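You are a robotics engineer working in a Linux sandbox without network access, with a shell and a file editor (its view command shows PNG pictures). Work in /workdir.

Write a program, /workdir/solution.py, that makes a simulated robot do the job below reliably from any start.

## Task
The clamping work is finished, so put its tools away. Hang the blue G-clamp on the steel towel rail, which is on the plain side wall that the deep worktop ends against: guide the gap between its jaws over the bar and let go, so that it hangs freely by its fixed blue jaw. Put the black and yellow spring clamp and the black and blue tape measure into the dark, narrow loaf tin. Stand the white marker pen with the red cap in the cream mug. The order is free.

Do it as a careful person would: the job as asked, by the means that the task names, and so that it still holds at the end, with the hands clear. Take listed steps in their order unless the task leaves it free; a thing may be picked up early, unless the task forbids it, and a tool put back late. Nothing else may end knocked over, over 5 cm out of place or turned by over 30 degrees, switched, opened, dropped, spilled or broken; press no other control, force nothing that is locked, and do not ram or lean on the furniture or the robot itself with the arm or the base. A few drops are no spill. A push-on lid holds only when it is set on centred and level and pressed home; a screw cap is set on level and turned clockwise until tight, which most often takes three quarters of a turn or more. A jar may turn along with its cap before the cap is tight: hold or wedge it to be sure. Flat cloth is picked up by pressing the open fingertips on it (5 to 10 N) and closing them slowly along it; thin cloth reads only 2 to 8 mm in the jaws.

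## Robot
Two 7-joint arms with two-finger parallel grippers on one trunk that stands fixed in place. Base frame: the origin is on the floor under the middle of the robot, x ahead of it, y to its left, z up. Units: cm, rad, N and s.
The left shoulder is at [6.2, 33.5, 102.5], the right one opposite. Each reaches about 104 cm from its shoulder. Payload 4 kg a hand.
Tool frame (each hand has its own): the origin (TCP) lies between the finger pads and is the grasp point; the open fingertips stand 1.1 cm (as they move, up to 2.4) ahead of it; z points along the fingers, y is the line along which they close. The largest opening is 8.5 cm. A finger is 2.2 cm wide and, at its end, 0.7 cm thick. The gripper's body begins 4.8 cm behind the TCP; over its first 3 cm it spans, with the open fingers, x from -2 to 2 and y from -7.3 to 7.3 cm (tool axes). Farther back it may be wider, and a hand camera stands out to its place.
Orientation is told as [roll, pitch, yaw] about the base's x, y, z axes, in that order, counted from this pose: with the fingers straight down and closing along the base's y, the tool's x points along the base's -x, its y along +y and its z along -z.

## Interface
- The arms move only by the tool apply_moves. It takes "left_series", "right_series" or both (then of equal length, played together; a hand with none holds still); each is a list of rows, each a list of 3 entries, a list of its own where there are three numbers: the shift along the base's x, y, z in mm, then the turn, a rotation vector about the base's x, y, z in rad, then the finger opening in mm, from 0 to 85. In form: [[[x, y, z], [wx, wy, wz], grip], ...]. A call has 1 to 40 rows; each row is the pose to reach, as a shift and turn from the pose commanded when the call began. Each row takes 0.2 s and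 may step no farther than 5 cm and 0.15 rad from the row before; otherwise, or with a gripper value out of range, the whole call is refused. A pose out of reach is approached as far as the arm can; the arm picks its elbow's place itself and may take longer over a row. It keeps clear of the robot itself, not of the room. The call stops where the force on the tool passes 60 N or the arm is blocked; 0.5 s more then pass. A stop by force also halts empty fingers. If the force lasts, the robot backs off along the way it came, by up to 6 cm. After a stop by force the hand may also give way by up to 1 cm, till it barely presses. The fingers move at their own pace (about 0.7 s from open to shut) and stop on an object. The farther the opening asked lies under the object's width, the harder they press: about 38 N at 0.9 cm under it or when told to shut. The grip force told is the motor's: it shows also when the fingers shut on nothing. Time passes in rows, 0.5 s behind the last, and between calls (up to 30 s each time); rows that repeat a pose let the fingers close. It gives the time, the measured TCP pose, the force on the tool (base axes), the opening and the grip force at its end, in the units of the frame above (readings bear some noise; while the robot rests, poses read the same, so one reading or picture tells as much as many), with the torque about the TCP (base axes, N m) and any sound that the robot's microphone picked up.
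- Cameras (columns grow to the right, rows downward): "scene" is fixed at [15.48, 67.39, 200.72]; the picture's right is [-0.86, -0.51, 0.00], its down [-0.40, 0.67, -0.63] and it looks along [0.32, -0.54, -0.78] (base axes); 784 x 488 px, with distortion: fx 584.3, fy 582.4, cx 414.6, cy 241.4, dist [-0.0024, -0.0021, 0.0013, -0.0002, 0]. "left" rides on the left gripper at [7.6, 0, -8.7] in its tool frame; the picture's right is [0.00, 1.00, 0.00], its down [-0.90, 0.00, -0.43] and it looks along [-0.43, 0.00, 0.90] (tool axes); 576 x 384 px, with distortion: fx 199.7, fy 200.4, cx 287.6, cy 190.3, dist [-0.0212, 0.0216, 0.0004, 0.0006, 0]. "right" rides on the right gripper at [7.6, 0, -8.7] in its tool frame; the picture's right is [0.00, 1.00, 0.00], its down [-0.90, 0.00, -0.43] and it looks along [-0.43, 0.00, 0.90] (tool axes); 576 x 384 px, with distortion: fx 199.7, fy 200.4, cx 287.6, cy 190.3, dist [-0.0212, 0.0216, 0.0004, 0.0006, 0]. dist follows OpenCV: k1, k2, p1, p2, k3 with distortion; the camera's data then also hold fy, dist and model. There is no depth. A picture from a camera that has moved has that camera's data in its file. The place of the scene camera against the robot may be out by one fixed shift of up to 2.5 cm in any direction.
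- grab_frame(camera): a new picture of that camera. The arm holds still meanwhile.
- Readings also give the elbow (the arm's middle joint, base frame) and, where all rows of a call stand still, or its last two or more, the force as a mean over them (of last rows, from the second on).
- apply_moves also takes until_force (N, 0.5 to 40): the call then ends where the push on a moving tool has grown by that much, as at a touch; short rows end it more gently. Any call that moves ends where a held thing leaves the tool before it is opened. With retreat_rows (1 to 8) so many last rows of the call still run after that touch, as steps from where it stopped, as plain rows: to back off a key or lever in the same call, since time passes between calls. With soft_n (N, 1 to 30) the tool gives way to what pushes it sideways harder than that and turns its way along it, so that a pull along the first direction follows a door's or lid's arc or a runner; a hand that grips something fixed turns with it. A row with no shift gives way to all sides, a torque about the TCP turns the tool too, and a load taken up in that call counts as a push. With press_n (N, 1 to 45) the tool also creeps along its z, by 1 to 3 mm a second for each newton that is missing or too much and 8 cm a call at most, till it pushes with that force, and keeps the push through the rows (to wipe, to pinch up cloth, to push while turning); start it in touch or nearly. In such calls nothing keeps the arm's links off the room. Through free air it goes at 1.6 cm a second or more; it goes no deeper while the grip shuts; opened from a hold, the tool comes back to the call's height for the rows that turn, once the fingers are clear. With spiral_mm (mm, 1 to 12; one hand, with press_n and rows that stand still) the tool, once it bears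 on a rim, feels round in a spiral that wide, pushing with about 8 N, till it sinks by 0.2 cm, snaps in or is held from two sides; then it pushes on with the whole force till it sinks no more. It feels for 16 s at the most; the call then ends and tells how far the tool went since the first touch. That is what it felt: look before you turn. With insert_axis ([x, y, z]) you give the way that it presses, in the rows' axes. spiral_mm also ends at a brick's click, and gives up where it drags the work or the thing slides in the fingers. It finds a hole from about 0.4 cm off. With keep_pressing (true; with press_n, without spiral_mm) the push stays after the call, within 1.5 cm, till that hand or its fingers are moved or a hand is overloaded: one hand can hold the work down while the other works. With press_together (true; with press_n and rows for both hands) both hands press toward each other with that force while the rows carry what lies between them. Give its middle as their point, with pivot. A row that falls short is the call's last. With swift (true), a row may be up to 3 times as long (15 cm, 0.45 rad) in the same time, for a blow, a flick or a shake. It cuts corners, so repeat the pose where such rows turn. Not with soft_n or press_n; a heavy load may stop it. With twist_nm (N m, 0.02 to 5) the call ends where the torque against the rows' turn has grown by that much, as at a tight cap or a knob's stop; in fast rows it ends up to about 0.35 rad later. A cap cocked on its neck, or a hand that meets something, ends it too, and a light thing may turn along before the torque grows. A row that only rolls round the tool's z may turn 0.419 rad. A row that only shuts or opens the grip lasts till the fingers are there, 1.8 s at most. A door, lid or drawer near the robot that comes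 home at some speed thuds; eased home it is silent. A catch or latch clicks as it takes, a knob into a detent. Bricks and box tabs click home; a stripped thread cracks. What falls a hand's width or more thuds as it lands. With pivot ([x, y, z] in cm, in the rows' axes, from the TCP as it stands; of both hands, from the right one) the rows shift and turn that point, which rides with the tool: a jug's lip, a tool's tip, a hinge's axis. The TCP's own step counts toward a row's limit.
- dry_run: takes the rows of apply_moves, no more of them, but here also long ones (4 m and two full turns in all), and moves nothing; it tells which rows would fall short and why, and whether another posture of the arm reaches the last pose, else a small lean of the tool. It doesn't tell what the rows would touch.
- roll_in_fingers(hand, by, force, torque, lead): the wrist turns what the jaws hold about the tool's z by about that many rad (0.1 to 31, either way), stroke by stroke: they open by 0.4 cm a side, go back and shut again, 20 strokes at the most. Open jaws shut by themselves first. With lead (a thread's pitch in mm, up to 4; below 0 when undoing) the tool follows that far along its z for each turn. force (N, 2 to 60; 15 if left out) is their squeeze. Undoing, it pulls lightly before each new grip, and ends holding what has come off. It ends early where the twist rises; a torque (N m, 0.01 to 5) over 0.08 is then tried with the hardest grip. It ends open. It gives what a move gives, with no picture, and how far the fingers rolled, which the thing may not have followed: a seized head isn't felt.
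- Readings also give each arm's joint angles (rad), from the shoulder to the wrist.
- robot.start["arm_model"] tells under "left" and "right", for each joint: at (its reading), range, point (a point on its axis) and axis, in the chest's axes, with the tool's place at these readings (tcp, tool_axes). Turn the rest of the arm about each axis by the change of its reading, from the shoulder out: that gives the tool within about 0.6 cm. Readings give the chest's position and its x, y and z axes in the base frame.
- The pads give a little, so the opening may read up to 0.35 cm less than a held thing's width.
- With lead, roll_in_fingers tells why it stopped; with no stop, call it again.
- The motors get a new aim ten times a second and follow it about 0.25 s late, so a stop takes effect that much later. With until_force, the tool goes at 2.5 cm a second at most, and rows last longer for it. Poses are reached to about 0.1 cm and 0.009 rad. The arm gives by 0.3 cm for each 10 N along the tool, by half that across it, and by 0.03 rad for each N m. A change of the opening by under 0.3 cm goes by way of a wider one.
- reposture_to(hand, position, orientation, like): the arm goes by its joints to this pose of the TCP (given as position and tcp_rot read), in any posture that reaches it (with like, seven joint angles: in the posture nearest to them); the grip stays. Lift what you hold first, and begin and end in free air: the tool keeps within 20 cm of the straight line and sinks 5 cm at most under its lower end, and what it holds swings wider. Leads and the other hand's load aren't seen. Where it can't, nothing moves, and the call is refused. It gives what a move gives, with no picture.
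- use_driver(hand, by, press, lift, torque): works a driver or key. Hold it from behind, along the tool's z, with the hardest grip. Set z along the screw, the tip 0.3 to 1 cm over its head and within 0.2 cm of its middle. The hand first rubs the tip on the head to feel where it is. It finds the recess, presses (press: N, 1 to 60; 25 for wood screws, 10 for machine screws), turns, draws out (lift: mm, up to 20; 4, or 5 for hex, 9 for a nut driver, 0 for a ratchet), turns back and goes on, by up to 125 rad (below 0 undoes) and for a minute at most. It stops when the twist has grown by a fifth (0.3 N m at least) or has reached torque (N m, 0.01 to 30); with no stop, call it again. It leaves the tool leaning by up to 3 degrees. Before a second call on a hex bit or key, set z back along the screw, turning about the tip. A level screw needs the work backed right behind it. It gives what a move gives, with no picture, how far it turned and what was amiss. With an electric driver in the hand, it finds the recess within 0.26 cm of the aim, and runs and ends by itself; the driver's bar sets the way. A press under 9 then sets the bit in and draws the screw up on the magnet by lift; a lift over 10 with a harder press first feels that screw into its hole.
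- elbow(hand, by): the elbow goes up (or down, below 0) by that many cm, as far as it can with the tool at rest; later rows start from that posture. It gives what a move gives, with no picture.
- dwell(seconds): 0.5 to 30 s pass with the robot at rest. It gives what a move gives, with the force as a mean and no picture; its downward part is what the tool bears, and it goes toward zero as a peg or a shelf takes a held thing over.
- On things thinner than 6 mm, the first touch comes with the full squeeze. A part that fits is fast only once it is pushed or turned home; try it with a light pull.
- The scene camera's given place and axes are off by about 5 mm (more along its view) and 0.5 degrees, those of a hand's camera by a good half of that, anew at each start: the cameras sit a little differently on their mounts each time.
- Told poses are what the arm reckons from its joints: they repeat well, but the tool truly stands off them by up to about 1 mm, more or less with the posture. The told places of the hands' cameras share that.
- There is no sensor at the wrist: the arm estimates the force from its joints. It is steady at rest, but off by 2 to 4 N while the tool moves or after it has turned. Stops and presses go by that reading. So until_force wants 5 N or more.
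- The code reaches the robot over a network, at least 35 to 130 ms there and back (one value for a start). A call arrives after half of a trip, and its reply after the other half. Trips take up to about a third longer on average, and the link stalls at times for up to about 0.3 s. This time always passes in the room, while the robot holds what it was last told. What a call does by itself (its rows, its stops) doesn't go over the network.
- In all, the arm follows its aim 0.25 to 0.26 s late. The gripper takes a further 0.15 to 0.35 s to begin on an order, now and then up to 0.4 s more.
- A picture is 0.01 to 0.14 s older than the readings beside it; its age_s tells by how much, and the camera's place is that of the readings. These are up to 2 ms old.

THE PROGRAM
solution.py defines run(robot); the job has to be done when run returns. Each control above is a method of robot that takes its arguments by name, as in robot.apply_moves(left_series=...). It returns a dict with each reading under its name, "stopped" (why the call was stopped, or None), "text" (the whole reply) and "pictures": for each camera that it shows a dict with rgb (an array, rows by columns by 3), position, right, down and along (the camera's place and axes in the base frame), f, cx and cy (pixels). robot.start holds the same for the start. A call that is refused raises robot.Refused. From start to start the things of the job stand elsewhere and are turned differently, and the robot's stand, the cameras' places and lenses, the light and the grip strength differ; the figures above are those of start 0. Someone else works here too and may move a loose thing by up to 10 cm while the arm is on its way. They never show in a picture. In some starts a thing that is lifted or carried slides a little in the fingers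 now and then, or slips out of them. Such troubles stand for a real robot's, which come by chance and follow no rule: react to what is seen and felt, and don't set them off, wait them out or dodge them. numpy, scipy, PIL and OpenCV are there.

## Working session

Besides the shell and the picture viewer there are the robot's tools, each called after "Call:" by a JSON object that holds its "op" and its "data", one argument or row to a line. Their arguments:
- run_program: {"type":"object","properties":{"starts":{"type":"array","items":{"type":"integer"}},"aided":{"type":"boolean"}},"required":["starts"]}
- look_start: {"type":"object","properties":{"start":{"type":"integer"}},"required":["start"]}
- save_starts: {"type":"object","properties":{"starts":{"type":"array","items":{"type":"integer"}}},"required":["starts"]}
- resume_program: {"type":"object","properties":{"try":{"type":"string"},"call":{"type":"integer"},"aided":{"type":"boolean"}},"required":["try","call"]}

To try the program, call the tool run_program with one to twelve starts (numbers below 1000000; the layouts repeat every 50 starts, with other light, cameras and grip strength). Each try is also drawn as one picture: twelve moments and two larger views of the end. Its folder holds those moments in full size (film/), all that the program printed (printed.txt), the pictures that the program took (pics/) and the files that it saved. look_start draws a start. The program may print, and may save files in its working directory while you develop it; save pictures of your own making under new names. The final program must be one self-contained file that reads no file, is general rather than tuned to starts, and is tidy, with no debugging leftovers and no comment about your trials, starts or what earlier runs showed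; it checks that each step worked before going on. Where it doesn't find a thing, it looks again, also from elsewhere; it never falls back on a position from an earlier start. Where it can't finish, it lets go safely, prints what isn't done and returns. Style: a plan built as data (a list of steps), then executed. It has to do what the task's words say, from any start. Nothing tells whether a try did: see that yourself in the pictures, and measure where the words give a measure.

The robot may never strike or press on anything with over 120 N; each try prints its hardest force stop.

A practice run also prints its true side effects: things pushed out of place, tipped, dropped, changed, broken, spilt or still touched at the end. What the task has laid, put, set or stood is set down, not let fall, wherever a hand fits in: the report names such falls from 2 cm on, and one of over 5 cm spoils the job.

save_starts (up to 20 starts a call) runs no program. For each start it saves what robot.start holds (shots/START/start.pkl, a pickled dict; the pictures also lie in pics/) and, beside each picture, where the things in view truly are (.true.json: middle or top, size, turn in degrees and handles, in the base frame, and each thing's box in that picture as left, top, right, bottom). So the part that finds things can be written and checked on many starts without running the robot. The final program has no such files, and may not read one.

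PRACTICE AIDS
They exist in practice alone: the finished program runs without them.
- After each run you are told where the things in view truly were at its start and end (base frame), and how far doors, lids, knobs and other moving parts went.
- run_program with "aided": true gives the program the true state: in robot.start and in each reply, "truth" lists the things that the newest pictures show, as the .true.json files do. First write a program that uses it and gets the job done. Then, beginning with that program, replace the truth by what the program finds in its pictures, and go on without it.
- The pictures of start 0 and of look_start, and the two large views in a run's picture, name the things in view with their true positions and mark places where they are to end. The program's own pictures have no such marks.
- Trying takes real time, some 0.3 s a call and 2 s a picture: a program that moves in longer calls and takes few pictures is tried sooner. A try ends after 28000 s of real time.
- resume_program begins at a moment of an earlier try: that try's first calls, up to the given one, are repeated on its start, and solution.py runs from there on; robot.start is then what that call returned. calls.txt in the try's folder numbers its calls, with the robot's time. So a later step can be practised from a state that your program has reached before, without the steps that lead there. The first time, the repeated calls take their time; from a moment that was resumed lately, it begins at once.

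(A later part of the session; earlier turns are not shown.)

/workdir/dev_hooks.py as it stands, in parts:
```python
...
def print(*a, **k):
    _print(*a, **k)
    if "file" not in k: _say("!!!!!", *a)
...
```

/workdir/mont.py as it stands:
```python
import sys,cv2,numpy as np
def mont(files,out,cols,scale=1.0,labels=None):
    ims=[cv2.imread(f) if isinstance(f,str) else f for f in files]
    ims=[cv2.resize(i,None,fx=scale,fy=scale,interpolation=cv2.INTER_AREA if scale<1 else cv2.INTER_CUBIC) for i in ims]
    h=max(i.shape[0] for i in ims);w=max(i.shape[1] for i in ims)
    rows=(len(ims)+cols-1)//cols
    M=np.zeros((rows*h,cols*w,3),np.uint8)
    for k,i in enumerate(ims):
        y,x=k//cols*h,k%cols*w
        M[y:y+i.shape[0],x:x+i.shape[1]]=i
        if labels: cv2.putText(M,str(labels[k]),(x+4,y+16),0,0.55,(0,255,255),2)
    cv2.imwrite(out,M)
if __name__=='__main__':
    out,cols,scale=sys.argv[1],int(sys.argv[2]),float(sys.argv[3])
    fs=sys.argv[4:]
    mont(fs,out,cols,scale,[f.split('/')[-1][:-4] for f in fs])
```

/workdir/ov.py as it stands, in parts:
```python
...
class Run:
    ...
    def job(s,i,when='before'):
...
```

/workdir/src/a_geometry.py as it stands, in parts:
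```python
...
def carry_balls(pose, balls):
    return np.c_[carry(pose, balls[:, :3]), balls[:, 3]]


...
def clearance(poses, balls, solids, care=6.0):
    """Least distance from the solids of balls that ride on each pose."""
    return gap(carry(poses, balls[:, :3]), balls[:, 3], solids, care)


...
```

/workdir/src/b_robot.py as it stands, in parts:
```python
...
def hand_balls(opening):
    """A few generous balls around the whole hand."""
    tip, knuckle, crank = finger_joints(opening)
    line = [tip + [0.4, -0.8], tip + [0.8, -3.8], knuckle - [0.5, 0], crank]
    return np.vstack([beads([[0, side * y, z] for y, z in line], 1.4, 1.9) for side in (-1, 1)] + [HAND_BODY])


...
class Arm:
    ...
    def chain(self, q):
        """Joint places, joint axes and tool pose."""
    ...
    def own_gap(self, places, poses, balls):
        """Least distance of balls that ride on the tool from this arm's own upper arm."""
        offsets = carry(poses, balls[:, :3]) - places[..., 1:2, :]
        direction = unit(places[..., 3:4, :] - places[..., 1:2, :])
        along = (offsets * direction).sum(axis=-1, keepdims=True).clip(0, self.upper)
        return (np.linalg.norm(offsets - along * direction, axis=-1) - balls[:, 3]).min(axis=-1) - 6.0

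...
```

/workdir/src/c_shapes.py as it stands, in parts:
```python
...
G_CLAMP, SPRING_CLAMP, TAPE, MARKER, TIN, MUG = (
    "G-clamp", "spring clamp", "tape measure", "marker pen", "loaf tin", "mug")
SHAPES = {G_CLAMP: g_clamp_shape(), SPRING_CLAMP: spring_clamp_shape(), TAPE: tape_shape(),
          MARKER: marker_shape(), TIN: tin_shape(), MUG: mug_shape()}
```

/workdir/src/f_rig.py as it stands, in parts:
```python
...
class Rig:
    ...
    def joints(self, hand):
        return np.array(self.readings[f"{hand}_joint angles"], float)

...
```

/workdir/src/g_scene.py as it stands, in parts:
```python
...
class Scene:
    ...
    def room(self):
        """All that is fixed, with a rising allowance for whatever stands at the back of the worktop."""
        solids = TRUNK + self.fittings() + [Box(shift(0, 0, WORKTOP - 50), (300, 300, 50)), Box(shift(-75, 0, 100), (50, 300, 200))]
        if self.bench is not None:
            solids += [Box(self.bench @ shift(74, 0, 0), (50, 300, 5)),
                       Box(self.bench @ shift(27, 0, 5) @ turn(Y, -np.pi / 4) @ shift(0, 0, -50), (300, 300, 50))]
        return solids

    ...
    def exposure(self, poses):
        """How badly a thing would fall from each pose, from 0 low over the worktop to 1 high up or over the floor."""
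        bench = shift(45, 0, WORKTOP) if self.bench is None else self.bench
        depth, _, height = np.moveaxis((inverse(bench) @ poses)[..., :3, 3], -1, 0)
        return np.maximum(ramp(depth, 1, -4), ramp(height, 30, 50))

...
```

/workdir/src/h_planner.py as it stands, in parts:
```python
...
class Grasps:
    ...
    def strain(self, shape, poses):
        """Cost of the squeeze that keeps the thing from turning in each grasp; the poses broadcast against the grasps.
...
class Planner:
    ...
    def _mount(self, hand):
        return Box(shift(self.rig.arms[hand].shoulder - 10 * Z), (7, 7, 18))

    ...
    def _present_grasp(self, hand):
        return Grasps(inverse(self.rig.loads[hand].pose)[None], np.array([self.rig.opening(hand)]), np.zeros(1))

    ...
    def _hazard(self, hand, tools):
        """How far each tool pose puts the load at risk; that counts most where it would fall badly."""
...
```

```bash
cd /workdir && awk '$1>=196 && $1<=226' runs/019_start2/trace.txt | cut -c1-250; cat t10.py; cat ov.py; cat tp1.py
```

```text
 196.3  61    apply_ r (79.5 -14.8 106.0 y-46) w2.23/21 F [ 6. -2. -8.]  
 198.2  61    apply_ r (79.5 -14.9 115.1 y-46) w2.23/21 F [ 3. -4. -8.]  
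 198.2  61 look #23r [ 78. -25. 120.]
 198.2  62    fit_load #23r d1.28 at[-3.6  0.1 -0.3] z[-0.07 -0.35  0.93] y[ 1.   -0.03  0.07]
 198.2  62 PLACE towel rail right c1.7 lean83 w2.2 (29.4 -67.6 102.9 y-90)
 202.5  63    repost r (74.3 -7.0 139.2 y-49) w2.23/22 F [ 5. -4. -7.]  
 204.2  63    repost r (59.1 2.0 161.3 y-56) w2.23/21 F [ 4. -3. -8.]  
 204.2  63 REFUSED right from [-0.389, 0.264, -1.241, 1.056, 0.304, 0.244, -0.911] to [0.13, -0.05, -0.45, 1.33, 1.07, 0.34, -0.9] other [-0.026, -0.25, -0.012, 1.248, -0.009, 1.85, 1.607]
 206.2  63    repost r (59.5 0.6 155.5 y-69) w2.23/21 F [ 3. -2. -7.]  
 208.0  63    repost r (58.2 -8.2 156.5 y146) w2.23/22 F [-1. -2. -5.]  
 211.1  63    repost r (52.1 -37.6 161.4 y102) w2.23/21 F [-1. -3. -1.]  
 214.4  63    repost r (55.4 -62.5 144.7 y77) w2.23/22 F [-3. -5.  1.]  
 217.9  63    repost r (46.3 -62.8 131.2 y18) w2.23/21 F [-1. -3. -1.]  
 217.9  63 REFUSED right from [0.937, 0.026, 0.997, 1.984, 1.714, 1.206, -0.801] to [0.71, 0.71, 0.87, 2.08, 0.8, 1.86, -0.69] other [-0.026, -0.25, -0.012, 1.248, -0.009, 1.85, 1.607]
 220.1  63    repost r (33.5 -59.1 123.0 y-13) w2.23/21 F [ 0. -0. -2.]  
 220.1  63 REFUSED right from [0.812, 0.367, 0.918, 2.03, 1.26, 1.541, -0.747] to [0.71, 0.71, 0.87, 2.08, 0.8, 1.86, -0.69] other [-0.026, -0.25, -0.012, 1.248, -0.009, 1.85, 1.607]
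 221.6  63    repost r (26.9 -54.6 120.3 y-31) w2.23/21 F [ 1.  0. -1.]  
 223.0  63    repost r (21.2 -48.2 118.4 y-50) w2.02/21 F [-0. -1. -2.]  
 225.0  63    repost r (31.1 -56.1 101.9 y-57) w1.51/21 F [-1.  1. -3.]  
 225.0  63 look #24l [ 28.  25. 139.]
 225.0  63 look #25r [ 42. -58. 102.]
 225.0  64    fit_load #24l #25r d7.40 at[-4.   0.1  0.6] z[-0.49 -0.44  0.75] y[ 0.86 -0.1   0.5 ]
 225.0  65 PLACE towel rail right c3.0 lean69 w1.5 (34.4 -68.5 103.1 y21)
from tp1 import *
_p=Planner.place
def place(pl,h,home):
    name=pl.rig.loads[h].name; goals=pl.scene.goals(name,home)
    options=pl._place_options(h,name,goals,pl._present_grasp(h)); room=pl._present_room(h)
    tot,post=pl._rate(h,options,pl.scene.solids(name),room=room)
    print('place',h,desc(pl.rig.loads[h].pose),'finite opts',np.isfinite(options.costs).sum(),'rated',np.isfinite(tot).sum(),np.sort(tot)[:5])
    arm=pl.rig.arms[h]
    for i in np.argsort(tot)[:min(8,np.isfinite(tot).sum())]:
        keys=options.keys(np.array([i]))[0]; q=pl._traced(h,keys,post[i],room)
        W=goals.ways[i]; L=inverse(pl.scene.rail)@W[-1]
        print('  ',round(tot[i],1),L[:3,3].round(0),'traced',q is not None, 'route', q is not None and pl.route(h,q,rounds=1) is not None, post[i], 'toolz',keys[3][:3,2])
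    return _p(pl,h,home)
Planner.place=place
trial(int(sys.argv[1]),only=[G_CLAMP])
from lib import *
import os
class Run:
    def __init__(s,r):
        s.dir=sorted(glob.glob(f'/workdir/runs/{r}') or glob.glob(f'/workdir/runs/{r}*'))[-1]; s.recs=pickle.load(open(s.dir+'/recs.pkl','rb')); s.start=pickle.load(open(s.dir+'/start.pkl','rb'))
        fs=sorted(f for f in os.listdir(s.dir+'/pics') if f.endswith('png') and not f.startswith('000'))
        fs.sort(key=lambda f:int(f.split('_')[0]))
        calls=[l.split() for l in open(s.dir+'/calls.txt')]
        by={}
        for f in fs: by.setdefault(int(f.split('_')[0]),[]).append(f)
        s.files=[]; k=0; keys=sorted(by)
        for rec in s.recs:
            while not (len(by[keys[k]])==1 and rec['camera'] in by[keys[k]][0] and s._near(by[keys[k]][0],rec)): k+=1
            s.files.append(s.dir+'/pics/'+by[keys[k]][0]); k+=1
    def _near(s,f,rec):
        if rec['camera']=='scene': return True
        c=json.load(open(s.dir+'/pics/'+f[:-4]+'.json')); return np.linalg.norm((toolpose(rec['before']['readings'],rec['camera'])@CAMERA_IN_TOOL)[:3,3]-c['position'])<1.5
    def data(s,i):
        c=pic(s.files[i])
        return c
    def job(s,i,when='before'):
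        st=s.recs[i][when]; me=s
        class R:
            Refused=RuntimeError; start=s.start; idx=i
            def grab_frame(r,camera): return {'pictures':{camera:me.data(r.idx)}}
        j=Job(R()); j.rig.readings.update(st['readings']); j.scene.poses=dict(st['poses']); j.scene.last_seen=dict(st['poses']); j.scene.spare_places=dict(st['poses']); j.scene.homes=dict(st['homes']); j.rig.scene_shift=st['shift']
        if st['rail'] is not None: j.scene.set_rail(st['rail'])
        j.rig.loads={h:Load(n,P.copy()) for h,(n,P) in st['loads'].items()}
        for h,l in j.rig.loads.items(): j.scene.spare_places.setdefault(l.name,None)
        return j
    def picture(s,j,i):
        j.rig.robot.idx=i; p=j.rig.look(s.recs[i]['camera'],**s.recs[i]['options']); p.tag=str(i); return p
    def draw(s,i,extra=(),k=1,plain=False):
        rec=s.recs[i]; c=s.data(i); items=[]
        if rec['camera']=='scene': c['position']=c['position']+rec['before']['shift']
        nxt=i
        while nxt+1<len(s.recs) and s.recs[nxt+1]['before']['readings']['time_s']==rec['before']['readings']['time_s'] and s.recs[nxt+1]['camera']!=rec['camera'] and nxt==i: nxt+=1
        for st,col in ((rec['before'],(0,0,255)),(s.recs[nxt].get('after',rec['before']),(0,255,0))):
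            if plain: break
            items+=[(n,P,col) for n,P in st['poses'].items()]
            items+=[(n,toolpose(rec['before']['readings'],h)@P,col) for h,(n,P) in st['loads'].items() if h in rec['before']['loads']]
        im=overlay(c,items+list(extra),k)
        R=rec.get('after',rec['before'])['rail']
        if R is not None and not plain:
            W=carry(R,RAIL_LINE); W=W[(W-c['position'])@c['along']>2]
            for u,v in np.clip(proj(c,W),-999,2999): cv2.circle(im,(int(u*k),int(v*k)),2,(0,255,255),-1)
        cv2.putText(im,'%d%s'%(i,rec['camera'][0]),(4,18),0,.6,(255,255,255),2); return cv2.resize(im,(576*k,384*k))
def sheet(ims,cols=3,out='view/o.png'):
    ims=list(ims); ims+=[0*ims[0]]*(-len(ims)%cols); cv2.imwrite(out,np.vstack([np.hstack(ims[i:i+cols]) for i in range(0,len(ims),cols)]))
if __name__=='__main__':
    r=Run(sys.argv[1]); ids=list(map(int,sys.argv[2:])); sheet([r.draw(i) for i in ids],3 if len(ids)>4 else 2)
from lib import *
import warnings; warnings.simplefilter("ignore")
class Fake:
    Refused=RuntimeError
    def __init__(s,d): s.start=d
def setq(rig,h,q,w=None):
    P=rig.arms[h].chain(q)[2]; rig.readings[h+'_joint angles']=q; rig.readings[h+'_position']=P[:3,3]
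    rig.readings[h+'_tcp_rot']=Rotation.from_matrix((P@FINGERS_DOWN)[:3,:3]).as_euler('xyz')
    if w is not None: rig.readings[h+'_gripper_width']=w
def lean(P): return int(round(np.degrees(np.arccos(np.clip(-P[2,2],-1,1)))))
def desc(G):
    g=inverse(G); p=g[:3,3]+g[:3,2]*1.5; return '(%.1f,%.0f %s)'%(p[0],p[1],'xyz'[abs(g[:3,1]).argmax()])
def trial(s,jit=0,seed=0,only=None):
    d,T=load(s); rig=Rig(Fake(d)); sc=Scene(); rng=np.random.default_rng(seed)
    sc.poses={n:true_pose(n,T) for n in SHAPES if true_pose(n,T) is not None}
    if MUG not in sc.poses: sc.poses[MUG]=sc.poses[TIN]@shift(-25,-8,0) if (sc.poses[TIN]@shift(-25,0,0))[1,3]>sc.poses[TIN][1,3] else sc.poses[TIN]@shift(25,8,0)
    for n in (only or []):
        if jit: a=rng.uniform(0,7); sc.poses[n]=shift(sc.poses[n][:3,3]+jit*np.array([np.cos(a),np.sin(a),0]))@turn(Z,rng.uniform(0,7))@shift(-sc.poses[n][:3,3])@sc.poses[n]
    sc.spare_places=dict(sc.poses); sc.last_seen=dict(sc.poses); sc.set_rail(true_pose('towel rail',T)); pl=Planner(rig,sc); out=[]; notes=[]
    def go(st):
        o=other(st.hand)
        r=pl.route(st.hand,st.posture)
        if r is None: raise Setback('route')
        if st.hand in rig.loads and rig.loads[st.hand].name==G_CLAMP:
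            W=np.concatenate([np.linspace(a,b,15) for a,b in zip(r,r[1:])]); P=rig.arms[st.hand].chain(W)[2]@rig.loads[st.hand].pose
            N=EASY_SQUEEZE*np.sqrt(pl._present_grasp(st.hand).strain(SHAPES[G_CLAMP],P)); off=sc.exposure(P)>.5; D=-rig.arms[st.hand].chain(W)[2][:,2,2]; notes.append('N%d/%d,d%.1f'%(N.max(),N[off].max(initial=0),D[off].max(initial=0)))
        setq(rig,st.hand,st.posture); return len(r)-2
    for h in HANDS: go(pl.parked[h])
    for n,home in ((G_CLAMP,RAIL),(SPRING_CLAMP,TIN),(TAPE,TIN),(MARKER,MUG)):
        if only and n not in only: continue
        t0=time.time(); txt=n[:2]+':'
        try:
            st,G=pl.pick(n,home); h=st.hand; v=go(st)
            txt+='%s%s l%d r%d c%.1f'%(h[0].upper(),desc(G),lean(st.keys[2]),np.degrees(abs(np.arcsin(st.keys[2][2,1]))),st.cost)+(' rear%d'%np.degrees(apart(st.keys[2],st.keys[5])[1]+.01)).replace(' rear0','')
            q=st.posture
            for K in st.keys: q=rig.arms[h].follow(q,K,8)[0]
            rig.loads[h]=Load(n,G); setq(rig,h,q,st.width); del sc.poses[n]
            for k in range(3):
                st=pl.place(h,home); lim=st.cost if st else np.inf
                ho=pl.handover(h,home,lim) if lim>HANDOVER_COST+1.5 and k<2 else None
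                if not ho: break
                v+=go(ho[0]); setq(rig,other(h),rig.joints(other(h)),ho[1].opening); v+=go(ho[1]); del rig.loads[h]; setq(rig,h,rig.arms[h].follow(ho[0].posture,ho[0].keys[1])[0]); g=h; h=other(h)
                rig.loads[h]=Load(n,ho[2]); setq(rig,h,rig.arms[h].follow(ho[1].posture,ho[1].keys[1])[0],ho[1].width); v+=go(pl.parked[g]); txt+=' >%s%s e%.1f'%(h[0].upper(),desc(ho[2]),sc.exposure(ho[1].keys[1]@ho[2]))
            if st is None: raise Setback('no place')
            v+=go(st); P=st.keys[3]@rig.loads[h].pose; sc.poses[n]=P; sc.homes[n]=home; del rig.loads[h]
            txt+=' put l%d c%.1f'%(lean(st.keys[3]),st.cost)+(' z%.1f'%(P[2,3]-90) if home==TIN else ' sk%d'%np.degrees(wrap(yaw_of(inverse(sc.rail)@P@turn(Z,np.pi/2))-np.pi/2)) if home==RAIL else '')
            if home==TIN: sc.poses[n]=flat(P[0,3],P[1,3],yaw_of(P),90.4)@SHAPES[n].rests[0]
            v+=go(pl.parked[h]); txt+=' v%d'%v
        except Setback as e: txt+=' FAIL '+str(e); rig.loads.clear(); [setq(rig,h,pl.parked[h].posture) for h in HANDS]
        out.append(txt+' %.0fs'%(time.time()-t0))
    print(s,*out,' '.join(notes),sep=' | ',flush=True)
if __name__=='__main__':
    only=[n for n in SHAPES if n[:2] in os.environ.get('ONLY','')]
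    for s in map(int,sys.argv[1:]): trial(s,only=only,jit=float(os.environ.get('JIT',0)),seed=s+100*int(os.environ.get('SEED',0)))
```

```bash
cd /workdir && grep -n "" runs/019_start2/calls.txt | awk -F: '$1>=68 && $1<=95' | cut -c1-260; cat g40.sh; ls
```

```text
68:68 170.6 s grab_frame
69:69 179.8 s reposture_to
70:70 179.8 s grab_frame
71:71 182.8 s apply_moves
72:72 186.7 s apply_moves
73:73 186.7 s grab_frame
74:74 190.5 s apply_moves
75:75 192.1 s apply_moves
76:76 196.3 s apply_moves
77:77 198.2 s apply_moves
78:78 198.3 s grab_frame
79:79 202.5 s reposture_to
80:80 204.2 s reposture_to
81:81 206.2 s reposture_to
82:82 208.0 s reposture_to
83:83 211.1 s reposture_to
84:84 214.4 s reposture_to
85:85 217.9 s reposture_to
86:86 220.1 s reposture_to
87:87 221.6 s reposture_to
88:88 223.0 s reposture_to
89:89 225.0 s reposture_to
90:90 225.1 s grab_frame
91:91 225.2 s grab_frame
92:92 229.6 s reposture_to
93:93 229.7 s grab_frame
94:94 229.8 s grab_frame
95:95 231.5 s grab_frame
export OMP_NUM_THREADS=1 OPENBLAS_NUM_THREADS=1; (python tp1.py $(seq 0 2 39) > /tmp/a.txt 2>&1 & python tp1.py $(seq 1 2 39) > /tmp/b.txt 2>&1; wait); sort -n -s /tmp/a.txt /tmp/b.txt
build.sh
dev.py
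dev_hooks.py
ds1.py
e1.py
e2.py
e3.py
ed.py
exp1.py
exp2.py
exp3.py
exp4.py
exp5.py
g40.sh
lib.py
mkres.py
mont.py
only_g.py
ov.py
pics
runs
shots
solution.py
src
start0
stats.py
stats2.py
study.py
t1.py
t10.py
t2.py
t3.py
t4.py
t5.py
t6.py
t7.py
t8.py
t9.py
tab.py
tp1.py
tp2.py
tp3.py
tp4.py
tr.sh
tr1.py
tv1.py
tv2.py
tv3.py
tv4.py
view
xlib.py
```

```bash
cd /workdir && cat lib.py | head -40; cat > t11.py <<'E'
from ov import *
r=Run('019_start2'); j=r.job(23,'after'); pl=j.planner; rig=j.rig; h='right'; arm=rig.arms[h]
qs=np.array([rig.joints(h),[-0.389, 0.264, -1.241, 1.056, 0.304, 0.244, -0.911],[0.13, -0.05, -0.45, 1.33, 1.07, 0.34, -0.9],[0.937, 0.026, 0.997, 1.984, 1.714, 1.206, -0.801],[0.812, 0.367, 0.918, 2.03, 1.26, 1.541, -0.747],[0.71, 0.71, 0.87, 2.08, 0.8, 1.86, -0.69],r.job(25).rig.joints(h)])
g=pl._present_grasp(h)
for a,b in zip(qs,qs[1:]):
    W=np.linspace(a,b,7); T=arm.chain(W)[2]; P=T@rig.loads[h].pose
    for t,p in zip(T,P): print(t[:3,3].round(0),'up in clamp',p[2,:3].round(2),'N%.0f'%(13*np.sqrt(g.strain(SHAPES[G_CLAMP],p[None]))[0]),'haz%.1f'%pl._hazard(h,t[None])[0],'exp%.1f'%j.scene.exposure(p))
    print()
E
python t11.py
```

```text
import glob,time,sys
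for f in sorted(glob.glob('/workdir/src/*.py')): exec(compile(open(f).read(),f,'exec'))
from dev import *
from mont import mont
np.set_printoptions(precision=2,suppress=True,linewidth=200)
def toolpose(d,h):
    P=shift(d[h+'_position']); P[:3,:3]=Rotation.from_euler('xyz',d[h+'_tcp_rot']).as_matrix(); return P@FINGERS_DOWN
def arms_of(d): return {h:Arm(d['arm_model'][h],np.array(d['chest position'])) for h in HANDS}
def balls_of(d,arms): return np.vstack([np.vstack([arms[h].balls(np.array(d[h+'_joint angles'])),carry_balls(toolpose(d,h),hand_outline(d[h+'_gripper_width']))]) for h in HANDS])
def overlay(c,items,k=2,cover=None):
    c=dict(c); c.update(f=c['f']*k,fy=c['fy']*k,cx=c['cx']*k+(k-1)/2,cy=c['cy']*k+(k-1)/2); im=cv2.resize(c['rgb'][...,::-1],None,fx=k,fy=k,interpolation=cv2.INTER_CUBIC)
    for n,P,col in items:
        S=SHAPES[n]; L=np.zeros(im.shape[:2],np.uint8); W=carry(P,S.corners)
        if ((W-c['position'])@c['along']).min()<1: continue
        uv=np.clip(proj(c,W),-5000,5000); dep=np.linalg.norm(carry(P,S.middles)-c['position'],axis=1)
        for i in np.argsort(-dep):
            cl=S.parts[i].colour
            cv2.fillConvexPoly(L,cv2.convexHull((uv[S.spans[i]:S.spans[i+1]]*16).astype(np.int32)),1+S.colours.index(cl.split()[-1]) if cl else 9,shift=4)
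        im[cv2.morphologyEx(L,cv2.MORPH_GRADIENT,np.ones((2,2)))>0]=col
    if cover is not None:
        L=cv2.resize((cover<900).astype(np.uint8),im.shape[1::-1],interpolation=0); im[cv2.morphologyEx(L,cv2.MORPH_GRADIENT,np.ones((2,2)))>0]=(255,0,255)
    return im
def perr(n,P,Q):
    a=np.degrees(apart(P,Q)[1])
    if SHAPES[n].symmetric: a=min(a,180-a)
    return P[:2,3]-Q[:2,3],a
[ 31. -56. 102.] up in clamp [ 1.    0.07 -0.01] N0 haz0.0 exp1.0
[ 41. -54.  92.] up in clamp [ 0.87  0.24 -0.43] N14 haz20.0 exp1.0
[ 55. -45.  90.] up in clamp [ 0.53  0.22 -0.82] N26 haz77.9 exp1.0
[ 67. -32.  97.] up in clamp [ 0.07  0.03 -1.  ] N32 haz106.1 exp1.0
[ 74. -18. 115.] up in clamp [-0.38 -0.23 -0.9 ] N29 haz32.5 exp0.4
[ 72.  -6. 138.] up in clamp [-0.68 -0.47 -0.56] N18 haz10.0 exp0.8
[ 59.   2. 161.] up in clamp [-0.77 -0.62 -0.12] N7 haz0.0 exp1.0

[ 59.   2. 161.] up in clamp [-0.77 -0.62 -0.12] N7 haz0.0 exp1.0
[ 59.   3. 159.] up in clamp [-0.64 -0.74 -0.21] N9 haz0.0 exp1.0
[ 59.   2. 157.] up in clamp [-0.49 -0.83 -0.27] N12 haz0.0 exp1.0
[ 59.   1. 156.] up in clamp [-0.33 -0.89 -0.3 ] N13 haz0.0 exp1.0
[ 59.  -2. 156.] up in clamp [-0.17 -0.94 -0.3 ] N13 haz0.2 exp1.0
[ 59.  -4. 156.] up in clamp [-0.02 -0.96 -0.27] N13 haz0.0 exp1.0
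[ 58.  -8. 157.] up in clamp [ 0.12 -0.97 -0.23] N12 haz0.0 exp1.0

[ 58.  -8. 157.] up in clamp [ 0.12 -0.97 -0.23] N12 haz0.0 exp1.0
[ 63. -18. 149.] up in clamp [ 0.26 -0.9  -0.35] N14 haz2.2 exp1.0
[ 64. -29. 142.] up in clamp [ 0.43 -0.81 -0.41] N15 haz4.7 exp1.0
[ 63. -40. 137.] up in clamp [ 0.6  -0.69 -0.41] N15 haz3.5 exp1.0
[ 59. -49. 133.] up in clamp [ 0.75 -0.57 -0.34] N12 haz0.0 exp1.0
[ 53. -57. 131.] up in clamp [ 0.87 -0.45 -0.22] N9 haz0.0 exp1.0
[ 46. -63. 131.] up in clamp [ 0.94 -0.34 -0.06] N4 haz0.0 exp1.0

[ 46. -63. 131.] up in clamp [ 0.94 -0.34 -0.06] N4 haz0.0 exp1.0
[ 44. -63. 130.] up in clamp [ 0.95 -0.3  -0.05] N4 haz0.0 exp1.0
[ 42. -62. 128.] up in clamp [ 0.96 -0.27 -0.04] N3 haz0.0 exp1.0
[ 40. -62. 127.] up in clamp [ 0.97 -0.23 -0.02] N3 haz0.0 exp1.0
[ 38. -61. 125.] up in clamp [ 0.98 -0.19 -0.  ] N2 haz0.0 exp1.0
[ 36. -60. 124.] up in clamp [ 0.99 -0.16  0.03] N2 haz0.0 exp1.0
[ 34. -59. 123.] up in clamp [ 0.99 -0.12  0.06] N3 haz0.0 exp1.0

[ 34. -59. 123.] up in clamp [ 0.99 -0.12  0.06] N3 haz0.0 exp1.0
[ 31. -58. 122.] up in clamp [ 0.99 -0.09  0.1 ] N4 haz0.0 exp1.0
[ 29. -56. 121.] up in clamp [ 0.99 -0.07  0.14] N5 haz0.0 exp1.0
[ 27. -55. 120.] up in clamp [ 0.98 -0.04  0.19] N6 haz0.0 exp1.0
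[ 25. -53. 119.] up in clamp [ 0.97 -0.03  0.24] N8 haz0.0 exp1.0
[ 23. -51. 119.] up in clamp [ 0.96 -0.02  0.28] N9 haz0.0 exp1.0
[ 21. -48. 118.] up in clamp [ 0.94 -0.02  0.33] N11 haz0.0 exp1.0

[ 21. -48. 118.] up in clamp [ 0.94 -0.02  0.33] N11 haz0.0 exp1.0
[ 23. -49. 116.] up in clamp [ 0.96 -0.01  0.28] N9 haz0.0 exp1.0
[ 25. -50. 113.] up in clamp [0.97 0.   0.23] N7 haz0.0 exp1.0
[ 26. -52. 111.] up in clamp [0.99 0.02 0.17] N5 haz0.0 exp1.0
[ 28. -53. 108.] up in clamp [0.99 0.03 0.11] N4 haz0.0 exp1.0
[ 30. -54. 105.] up in clamp [1.   0.05 0.05] N2 haz0.0 exp1.0
[ 31. -56. 102.] up in clamp [ 1.    0.07 -0.01] N0 haz0.0 exp1.0
```

```bash
cd /workdir && cat > t11.py <<'E'
from ov import *
r=Run('019_start2'); j=r.job(24,'before'); pl=j.planner; rig=j.rig; h='right'; arm=rig.arms[h]
qs=np.array([[0.937, 0.026, 0.997, 1.984, 1.714, 1.206, -0.801],[0.812, 0.367, 0.918, 2.03, 1.26, 1.541, -0.747],[0.71, 0.71, 0.87, 2.08, 0.8, 1.86, -0.69],r.job(25).rig.joints(h)])
g=pl._present_grasp(h)
for a,b in zip(qs,qs[1:]):
    W=np.linspace(a,b,7); pls,_,T=arm.chain(W); P=T@rig.loads[h].pose
    for t,p,ps in zip(T,P,pls):
        B=SHAPES[G_CLAMP].balls
        print(t[:3,3].round(0),'z',t[:3,2].round(2),'own',arm.own_gap(ps,t,carry_balls(rig.loads[h].pose,B)).round(1),arm.own_gap(ps,t,hand_balls(2.2)).round(1),'elbow',ps[3].round(0),'wrist',ps[5].round(0),'room',clearance(p[None],B,j.scene.room(),30).round(1), 'mount',clearance(p[None],B,[pl._mount(h)],30).round(1))
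    print()
E
python t11.py; python ov.py 019_start2 23 25 27 28; ls runs/019_start2/film | head -20
```

```text
[ 46. -63. 131.] z [ 0.32 -0.95 -0.01] own 38.5 21.4 elbow [  8. -32. 145.] wrist [ 36. -34. 131.] room [8] mount [30]
[ 44. -63. 130.] z [ 0.24 -0.97 -0.01] own 37.0 20.9 elbow [  9. -30. 144.] wrist [ 37. -33. 130.] room [9] mount [30]
[ 42. -62. 128.] z [ 0.15 -0.99 -0.02] own 35.4 20.3 elbow [ 11. -29. 144.] wrist [ 38. -32. 129.] room [9] mount [30]
[ 40. -62. 127.] z [ 0.05 -1.   -0.01] own 33.7 19.7 elbow [ 12. -27. 144.] wrist [ 39. -31. 127.] room [9] mount [30]
[ 38. -61. 125.] z [-0.05 -1.   -0.01] own 31.9 19.1 elbow [ 14. -25. 143.] wrist [ 40. -30. 126.] room [8] mount [30]
[ 36. -60. 124.] z [-0.14 -0.99  0.01] own 30.0 18.4 elbow [ 16. -24. 142.] wrist [ 40. -30. 124.] room [7] mount [30]
[ 34. -59. 123.] z [-0.24 -0.97  0.03] own 27.9 17.8 elbow [ 17. -22. 142.] wrist [ 41. -29. 122.] room [6] mount [27]

[ 34. -59. 123.] z [-0.24 -0.97  0.03] own 27.9 17.8 elbow [ 17. -22. 142.] wrist [ 41. -29. 122.] room [6] mount [27]
[ 31. -58. 122.] z [-0.34 -0.94  0.05] own 25.9 17.1 elbow [ 19. -21. 141.] wrist [ 42. -29. 120.] room [6] mount [24]
[ 29. -56. 121.] z [-0.43 -0.9   0.08] own 23.8 15.8 elbow [ 21. -20. 140.] wrist [ 42. -28. 119.] room [5] mount [21]
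[ 27. -55. 120.] z [-0.52 -0.85  0.12] own 21.4 13.8 elbow [ 22. -18. 138.] wrist [ 43. -28. 117.] room [6] mount [18]
[ 25. -53. 119.] z [-0.6  -0.79  0.16] own 18.8 11.7 elbow [ 24. -17. 137.] wrist [ 43. -28. 115.] room [7] mount [15]
[ 23. -51. 119.] z [-0.67 -0.72  0.2 ] own 16.0 9.7 elbow [ 26. -16. 136.] wrist [ 44. -28. 113.] room [9] mount [13]
[ 21. -48. 118.] z [-0.73 -0.63  0.25] own 13.3 7.7 elbow [ 28. -15. 134.] wrist [ 44. -29. 111.] room [11] mount [9]

[ 21. -48. 118.] z [-0.73 -0.63  0.25] own 13.3 7.7 elbow [ 28. -15. 134.] wrist [ 44. -29. 111.] room [11] mount [9]
[ 23. -49. 116.] z [-0.76 -0.62  0.19] own 13.6 8.9 elbow [ 30. -16. 133.] wrist [ 46. -30. 110.] room [9] mount [10]
[ 25. -50. 113.] z [-0.78 -0.61  0.14] own 14.1 10.3 elbow [ 32. -18. 132.] wrist [ 49. -32. 109.] room [9] mount [11]
[ 26. -52. 111.] z [-0.8  -0.59  0.08] own 14.8 11.8 elbow [ 34. -19. 131.] wrist [ 51. -33. 108.] room [9] mount [13]
[ 28. -53. 108.] z [-0.82 -0.57  0.02] own 15.8 13.4 elbow [ 36. -21. 129.] wrist [ 53. -35. 107.] room [8] mount [14]
[ 30. -54. 105.] z [-0.83 -0.55 -0.05] own 16.7 15.1 elbow [ 38. -23. 128.] wrist [ 55. -38. 106.] room [6] mount [17]
[ 31. -56. 102.] z [-0.85 -0.52 -0.11] own 17.7 16.7 elbow [ 39. -25. 127.] wrist [ 57. -40. 105.] room [4] mount [19]

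00_0s.png
01_25s.png
02_74s.png
03_97s.png
04_136s.png
05_170s.png
06_248s.png
07_320s.png
08_405s.png
09_503s.png
10_684s.png
11_757s.png
```

View /workdir/view/o.png

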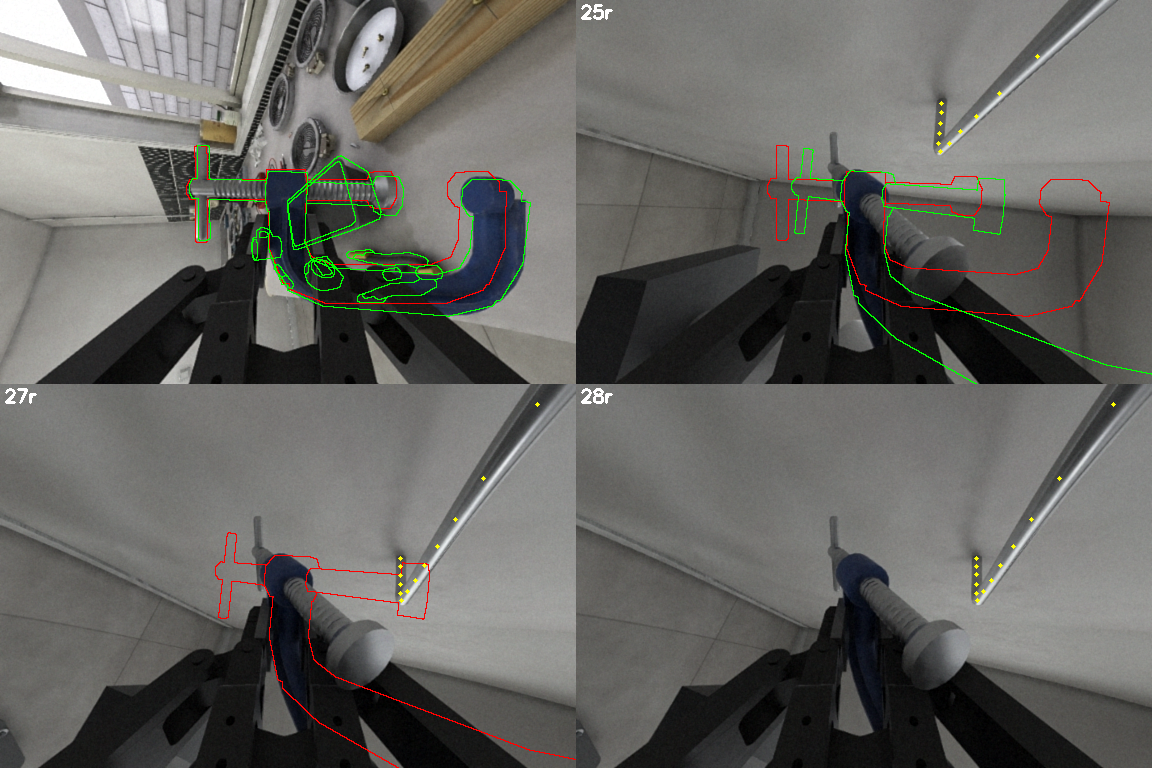

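```bash
cd /workdir && ONLY=G- ./g40.sh | cut -c1-220
```

```text
0 | G-:R(-0.4,1 y) l24 r0 c8.9 >L(-3.6,-0 x) e1.0 put l87 c1.8 sk25 v3 9s | N7/0,d0.3 N6/6,d0.1
1 | G-:L(-3.6,-0 x) l30 r0 c17.6 >R(2.5,4 y) e0.0 put l96 c4.1 sk25 v2 13s | N32/0,d0.0 N12/12,d0.2
2 | G-:R(-3.6,-0 x) l22 r11 c9.5 rear65 put l90 c3.2 sk-25 v3 8s | N11/11,d0.3
3 | G-:R(0.4,1 y) l0 r0 c7.6 >L(-3.6,-0 x) e0.0 put l87 c1.1 sk12 v2 10s | N5/0,d0.0 N6/4,d0.3
4 | G-:R(-3.6,0 x) l30 r0 c7.0 rear65 put l89 c2.4 sk12 v7 15s | N13/12,d0.3
5 | G-:L(0.6,1 y) l24 r0 c8.0 >R(-3.6,-0 x) e0.0 put l87 c1.5 sk12 v6 8s | N7/0,d0.0 N13/13,d0.1
6 | G-:L(0.4,1 y) l0 r0 c7.7 >R(-3.6,-0 x) e0.2 put l87 c1.5 sk12 v7 14s | N5/0,d0.0 N12/12,d0.1
7 | G-:L(0.4,1 y) l0 r0 c4.5 put l88 c3.6 sk-35 v3 5s | N5/1,d0.1
8 | G-:R(0.4,1 y) l25 r5 c5.8 put l94 c3.5 sk-1 v4 11s | N8/5,d0.3
9 | G-:L(-3.6,0 x) l42 r0 c6.3 rear65 put l87 c1.6 sk-12 v4 9s | N13/4,d0.1
10 | G-:R(0.0,1 y) l24 r0 c5.3 put l94 c3.3 sk-12 v3 9s | N10/4,d0.0
11 | G-:R(-3.6,0 x) l30 r0 c6.3 rear65 put l88 c1.9 sk0 v3 8s | N13/11,d0.3
12 | G-:R(0.4,1 y) l0 r0 c5.2 put l75 c4.2 sk-27 v4 9s | N5/1,d0.3
13 | G-:R(-0.4,1 y) l36 r0 c7.5 put l73 c5.2 sk-34 v2 8s | N5/2,d0.3
14 | G-:L(-0.4,1 y) l24 r0 c7.9 >R(-3.6,-0 x) e0.0 put l88 c1.6 sk12 v7 63s | N7/0,d0.0 N28/19,d0.3
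15 | G-:L(0.4,1 y) l0 r0 c3.7 put l88 c2.6 sk-35 v2 3s | N5/1,d0.0
16 | G-:R(0.4,1 y) l0 r0 c7.4 >L(-3.6,-0 x) e0.0 put l87 c1.1 sk12 v2 11s | N5/0,d0.0 N6/4,d0.3
17 | G-:R(-3.6,0 x) l42 r0 c5.9 rear65 put l88 c1.3 sk0 v4 7s | N13/11,d0.1
18 | G-:L(0.4,1 y) l0 r0 c7.9 >R(-3.6,-0 x) e1.0 put l87 c1.7 sk12 v7 39s | N5/1,d0.3 N12/12,d0.3
19 | G-:L(0.6,1 y) l12 r0 c7.7 >R(-3.6,-0 x) e0.0 put l88 c1.8 sk12 v4 10s | N5/0,d0.0 N12/12,d0.2
20 | G-:L(-0.4,1 y) l36 r0 c8.8 >R(-3.6,-0 x) e1.0 put l87 c1.9 sk25 v6 8s | N5/2,d0.0 N12/12,d0.2
21 | G-:R(0.4,1 y) l0 r0 c5.3 put l75 c4.1 sk-27 v4 10s | N5/2,d0.3
22 | G-:R(-3.6,0 x) l30 r0 c6.9 rear65 put l89 c2.4 sk12 v5 13s | N13/12,d0.1
23 | G-:R(0.4,1 y) l0 r0 c11.4 >L(4.3,4 y) e0.0 >R(-3.6,-0 x) e0.0 put l88 c1.4 sk0 v8 17s | N5/0,d0.0 N13/0,d0.0 N10/10,d0.0
24 | G-:L(-0.5,1 y) l12 r0 c6.6 put l94 c4.4 sk-35 v2 8s | N13/4,d0.1
25 | G-:L(-3.6,0 x) l42 r0 c6.6 rear65 put l87 c1.9 sk-12 v3 9s | N13/8,d0.1
26 | G-:R(-0.5,1 y) l24 r0 c6.0 put l94 c3.4 sk-12 v4 10s | N14/8,d0.2
27 | G-:L(-3.6,0 x) l30 r5 c7.5 rear65 put l87 c2.0 sk-25 v3 9s | N13/13,d0.3
28 | G-:L(0.4,1 y) l0 r0 c3.8 put l88 c2.9 sk-35 v2 4s | N5/1,d0.2
29 | G-:L(0.2,1 y) l12 r0 c7.4 >R(-3.6,-0 x) e0.0 put l88 c1.7 sk12 v6 22s | N4/0,d0.0 N12/12,d0.3
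30 | G-:R(0.4,1 y) l0 r0 c5.1 put l75 c4.0 sk-27 v4 8s | N5/1,d0.3
31 | G-:R(-0.1,1 y) l36 r5 c8.0 put l73 c5.8 sk-34 v3 6s | N3/1,d0.3
32 | G-:R(-3.6,0 x) l18 r0 c7.3 rear65 put l89 c2.1 sk0 v2 7s | N13/12,d0.3
33 | G-:L(-0.4,1 y) l36 r0 c8.9 >R(-3.6,-0 x) e0.3 put l87 c2.0 sk12 v7 19s | N5/0,d0.0 N11/11,d0.4
34 | G-:L(-3.6,0 x) l42 r0 c6.9 rear65 put l87 c1.9 sk-25 v2 7s | N13/13,d0.2
35 | G-:L(-3.6,0 x) l42 r0 c6.3 rear65 put l87 c1.6 sk-12 v3 8s | N13/1,d0.1
36 | G-:R(0.6,1 y) l24 r0 c4.9 put l94 c3.3 sk-12 v3 3s | N7/2,d0.0
37 | G-:R(-3.6,0 x) l42 r0 c6.1 rear65 put l88 c1.3 sk0 v4 8s | N13/12,d0.0
38 | G-:L(0.4,1 y) l0 r0 c4.3 put l88 c3.1 sk-35 v3 5s | N5/1,d0.2
39 | G-:L(-0.5,1 y) l12 r0 c6.6 put l94 c4.4 sk-35 v2 8s | N13/4,d0.1
```

```bash
cd /workdir && for r in runs/018_* runs/019_*; do echo "== $r"; awk '/===== hang/{on=1} /===== put|===== stand/{on=0} on' $r/trace.txt | grep -E "PICK|HANDOVER at|fit_load|PLACE|!!!!" | cut -c1-150 | sed 's/  */ /g' | awk '{ if ($3=="fit_load") {s=s " " $0; } print}' | grep -E "PICK|HANDOVER|d[2-9]\.|d1\.[5-9]|!!!!" ; done
```

```text
== runs/018_start0
 82.3 75 PICK G-clamp right c8.8 lean24 w7.7 at[-0.4 1. -0.5] z[-0.41 -0. -0.91] y[-0. 1. 0.]
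 109.8 77 !!!!! hang the G-clamp on the towel rail: the G-clamp is no longer where it was
 114.2 86 PICK G-clamp right c8.6 lean36 w7.7 at[-0.4 1. -0.3] z[-0.59 -0. -0.81] y[-0. 1. 0.]
 140.3 89 HANDOVER at[-3.6 -0.2 0.5] z[ 0. -0.59 0.81] y[1. 0. 0.]
== runs/018_start1
 58.5 28 PICK G-clamp left c17.7 lean30 w2.3 at[-3.6 -0.2 0.4] z[-0. 0.59 -0.81] y[1. 0. 0.]
 89.8 30 HANDOVER at[ 2.3 3.7 -0.6] z[-0.21 -0. -0.98] y[ 0. -1. -0.]
 134.2 37 fit_load #14r d1.80 at[ 2.7 3.7 -0.5] z[-0.1 0.07 -0.99] y[-0.03 -1. -0.06]
== runs/018_start13
 60.7 32 PICK G-clamp right c16.8 lean36 w2.2 at[3. 3.7 0.8] z[-0.59 -0. -0.81] y[-0. 1. 0.]
 93.4 35 HANDOVER at[-1.1 1. 1.8] z[-0.21 -0. 0.98] y[-0. 1. 0.]
 134.5 40 HANDOVER at[-3.6 -0. -0.6] z[ 0. -0.21 -0.98] y[1. 0. 0.]
== runs/018_start14
 68.7 33 PICK G-clamp right c7.8 lean0 w7.7 at[ 0.4 1. -0.9] z[ 0. 0. -1.] y[ 0. -1. 0.]
 99.6 35 HANDOVER at[-3.6 -0.2 0.5] z[ 0. -0.59 0.81] y[1. 0. 0.]
== runs/018_start16
 86.6 82 PICK G-clamp right c7.4 lean0 w7.7 at[ 0.4 1. -0.9] z[ 0. 0. -1.] y[ 0. -1. 0.]
 119.1 85 HANDOVER at[-3.6 -0.2 0.5] z[ 0. -0.59 0.81] y[1. 0. 0.]
== runs/018_start23
 56.0 30 PICK G-clamp right c11.5 lean0 w7.7 at[ 0.4 1. -0.9] z[ 0. 0. -1.] y[-0. 1. 0.]
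 89.9 32 !!!!! hang the G-clamp on the towel rail: the G-clamp left the fingers
 98.1 41 PICK G-clamp right c12.0 lean0 w7.7 at[ 0.4 1. -0.9] z[ 0. 0. -1.] y[ 0. -1. 0.]
 132.0 43 HANDOVER at[4.3 3.7 0.5] z[-0.59 -0. 0.81] y[-0. 1. 0.]
 179.2 47 HANDOVER at[-3.6 -0.1 0.5] z[ 0. -0.41 0.91] y[-1. 0. 0.]
 247.5 53 fit_load #22l #23r d3.45 at[-3.6 0.3 0.6] z[ 0.26 -0.35 0.9 ] y[-0.96 0.04 0.29]
== runs/018_start5
 52.2 25 PICK G-clamp left c8.0 lean24 w7.7 at[ 0.6 1. -0.5] z[ 0.41 0. -0.91] y[ 0. -1. 0.]
 85.6 28 HANDOVER at[-3.6 -0.1 0.5] z[ 0. -0.41 0.91] y[1. 0. 0.]
 100.7 29 fit_load #12l #13r d1.71 at[ 0.7 1.1 -0. ] z[ 0.38 0.15 -0.91] y[ 0.03 -0.99 -0.15]
== runs/018_start7
 118.2 78 PICK G-clamp left c4.5 lean0 w7.7 at[ 0.4 1. -0.9] z[ 0. 0. -1.] y[ 0. -1. 0.]
 143.4 87 HANDOVER at[-3.6 -0.2 0.5] z[ 0. -0.59 0.81] y[-1. -0. 0.]
 215.3 98 fit_load #17l #18r d1.90 at[-3.6 -0.1 0.1] z[ 0.01 -0.42 0.91] y[-1. 0.01 0.01]
== runs/019_start12
 52.5 26 PICK G-clamp right c6.0 lean13 w7.7 at[-0.3 1. -0.2] z[-0.21 -0. -0.98] y[-0. 1. 0.]
== runs/019_start15
 105.2 82 PICK G-clamp left c3.6 lean0 w7.7 at[ 0.4 1. -0.9] z[ 0. 0. -1.] y[-0. 1. 0.]
 145.6 87 !!!!! hang the G-clamp on the towel rail: the left hand has no way to the towel rail any more
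 145.6 94 HANDOVER at[-3.6 -0.2 0.5] z[ 0. -0.59 0.81] y[-1. -0. 0.]
== runs/019_start17
 52.4 28 PICK G-clamp right c5.7 lean44 w2.3 at[-3.6 0.5 0.5] z[ 0. -0.59 -0.81] y[-1. -0. 0.]
 84.0 30 !!!!! hang the G-clamp on the towel rail: the G-clamp left the fingers
 92.9 38 PICK G-clamp right c6.2 lean44 w2.3 at[-3.6 0.5 0.5] z[ 0. -0.59 -0.81] y[1. 0. 0.]
 150.7 42 fit_load #16l #17r d1.54 at[-3.6 0.2 0.5] z[ 0.03 -0.65 -0.76] y[ 0.99 -0.06 0.1 ]
== runs/019_start2
 56.2 27 PICK G-clamp right c12.4 lean36 w7.7 at[-0.4 1. -0.3] z[-0.59 -0. -0.81] y[-0. 1. 0.]
 90.4 28 !!!!! hang the G-clamp on the towel rail: the G-clamp left the fingers
 97.4 34 PICK G-clamp right c4.8 lean13 w7.7 at[-0.3 1. 0.2] z[-0.21 -0. 0.98] y[-0. -1. -0.]
 116.1 36 !!!!! hang the G-clamp on the towel rail: the G-clamp left the fingers
 124.5 46 PICK G-clamp right c5.8 lean13 w7.7 at[0.3 1. 0.2] z[-0.21 -0. 0.98] y[-0. 1. 0.]
 159.1 48 !!!!! hang the G-clamp on the towel rail: the G-clamp left the fingers
 170.5 59 PICK G-clamp right c5.8 lean35 w2.3 at[-3.6 0.3 -0.4] z[ 0. -0.41 0.91] y[1. 0. 0.]
 225.0 64 fit_load #24l #25r d7.40 at[-4. 0.1 0.6] z[-0.49 -0.44 0.75] y[ 0.86 -0.1 0.5 ]
 229.6 68 fit_load #26l #27r d7.85 at[-3.8 0. 0.5] z[-0.87 -0.13 0.48] y[ 0.49 -0.09 0.86]
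 229.6 68 !!!!! hang the G-clamp on the towel rail: the right hand has no way to the towel rail any more
 229.6 69 HANDOVER at[ 0.4 1. -1.9] z[ 0. 0. -1.] y[-0. 1. 0.]
 278.7 85 fit_load #29l #30r d1.51 at[-3.5 -0. 0.4] z[-0.92 -0.11 0.38] y[ 0.4 -0.12 0.91]
 291.4 85 !!!!! hang the G-clamp on the towel rail: the right hand ended 1.4 cm and 0.02 rad off its aim
 298.0 87 !!!!! set down what is held: the right hand ended 2.0 cm and 0.03 rad off its aim
 302.2 88 !!!!! set down what is held: the G-clamp left the fingers
 674.4 170 !!!!! hang the G-clamp on the towel rail: the G-clamp was not found
 743.3 195 !!!!! hang the G-clamp on the towel rail: the G-clamp was not found
 757.0 195 !!!!! Not done: hang the G-clamp on the towel rail
== runs/019_start28
 100.7 77 PICK G-clamp left c3.8 lean0 w7.7 at[ 0.4 1. -0.9] z[ 0. 0. -1.] y[-0. 1. 0.]
 126.7 87 HANDOVER at[-3.6 -0.2 0.5] z[ 0. -0.59 0.81] y[-1. -0. 0.]
== runs/019_start29
 72.1 41 PICK G-clamp left c7.5 lean12 w7.7 at[ 0.2 1. -0.7] z[-0.21 -0. -0.98] y[-0. 1. 0.]
 107.8 43 HANDOVER at[-3.6 -0. 0.6] z[ 0. -0.21 0.98] y[-1. 0. 0.]
 145.1 85 HANDOVER at[ 0.4 1. -1.9] z[ 0. 0. -1.] y[-0. 1. 0.]
 201.6 87 !!!!! hang the G-clamp on the towel rail: the left hand has no way to the towel rail in this grasp
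 473.0 146 PICK G-clamp left c7.8 lean12 w7.7 at[ 0.2 1. -0.7] z[-0.21 -0. -0.98] y[ 0. -1. -0.]
 512.3 149 HANDOVER at[-3.6 -0. 0.6] z[ 0. -0.21 0.98] y[-1. 0. 0.]
 607.6 184 fit_load #56l #57r d2.42 at[-3.6 0.3 0.5] z[ 0.17 -0.19 0.97] y[-0.98 0.01 0.18]
 610.3 186 fit_load #58l #59r d1.57 at[-3.7 0.6 0.3] z[ 0.27 -0.18 0.95] y[-0.96 0.02 0.28]
 636.2 188 !!!!! All the tools are put away.
== runs/019_start3
 91.6 86 PICK G-clamp right c7.6 lean0 w7.7 at[ 0.4 1. -0.9] z[ 0. 0. -1.] y[ 0. -1. 0.]
 129.8 89 HANDOVER at[-3.6 -0.2 0.5] z[ 0. -0.59 0.81] y[1. 0. 0.]
== runs/019_start31
 65.3 30 PICK G-clamp right c8.0 lean36 w7.7 at[-0.1 1. 0.2] z[-0.59 -0. -0.81] y[ 0. -1. -0.]
== runs/019_start4
 56.6 30 PICK G-clamp right c7.0 lean35 w2.3 at[-3.6 0.3 0.4] z[ 0. -0.41 -0.91] y[1. 0. 0.]
 93.8 32 !!!!! hang the G-clamp on the towel rail: the G-clamp left the fingers
 106.3 44 PICK G-clamp right c11.3 lean0 w7.7 at[ 0.4 1. -0.9] z[ 0. 0. -1.] y[ 0. -1. 0.]
 122.3 46 !!!!! hang the G-clamp on the towel rail: the G-clamp is no longer where it was
 126.7 55 PICK G-clamp right c11.6 lean0 w7.7 at[ 0.4 1. -0.9] z[ 0. 0. -1.] y[ 0. -1. 0.]
 151.9 58 HANDOVER at[4.3 3.7 0.5] z[-0.59 -0. 0.81] y[-0. 1. 0.]
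 182.5 63 fit_load #21l d1.63 at[5. 3.6 0.1] z[-0.54 0.13 0.83] y[ 0.1 0.99 -0.09]
 182.5 63 HANDOVER at[-3.6 -0.1 0.5] z[ 0. -0.41 0.91] y[-1. 0. 0.]
 249.8 74 fit_load #25l #26r d4.29 at[-3.7 -0.4 1. ] z[-0.27 -0.28 0.92] y[-0.96 0.02 -0.28]
== runs/019_start6
 97.1 54 PICK G-clamp left c7.7 lean0 w7.7 at[ 0.4 1. -0.9] z[ 0. 0. -1.] y[ 0. -1. 0.]
 118.3 55 !!!!! hang the G-clamp on the towel rail: the G-clamp is no longer where it was
 122.5 66 PICK G-clamp left c7.1 lean0 w7.7 at[ 0.4 1. -0.9] z[ 0. 0. -1.] y[ 0. -1. 0.]
 147.5 68 HANDOVER at[-3.6 -0.2 0.5] z[ 0. -0.59 0.81] y[-1. -0. 0.]
== runs/019_start8
 72.1 34 PICK G-clamp right c5.9 lean24 w7.7 at[ 0.4 1. -0. ] z[ 0.41 0. -0.91] y[ 0. -1. 0.]
== runs/019_start9
 78.2 35 PICK G-clamp left c6.4 lean44 w2.3 at[-3.6 0.5 0.5] z[ 0. -0.59 -0.81] y[1. 0. 0.]
 118.6 38 fit_load #10l d2.04 at[-3.7 -0.6 0.3] z[-0.06 -0.62 -0.78] y[ 1. -0.07 -0.03]
```

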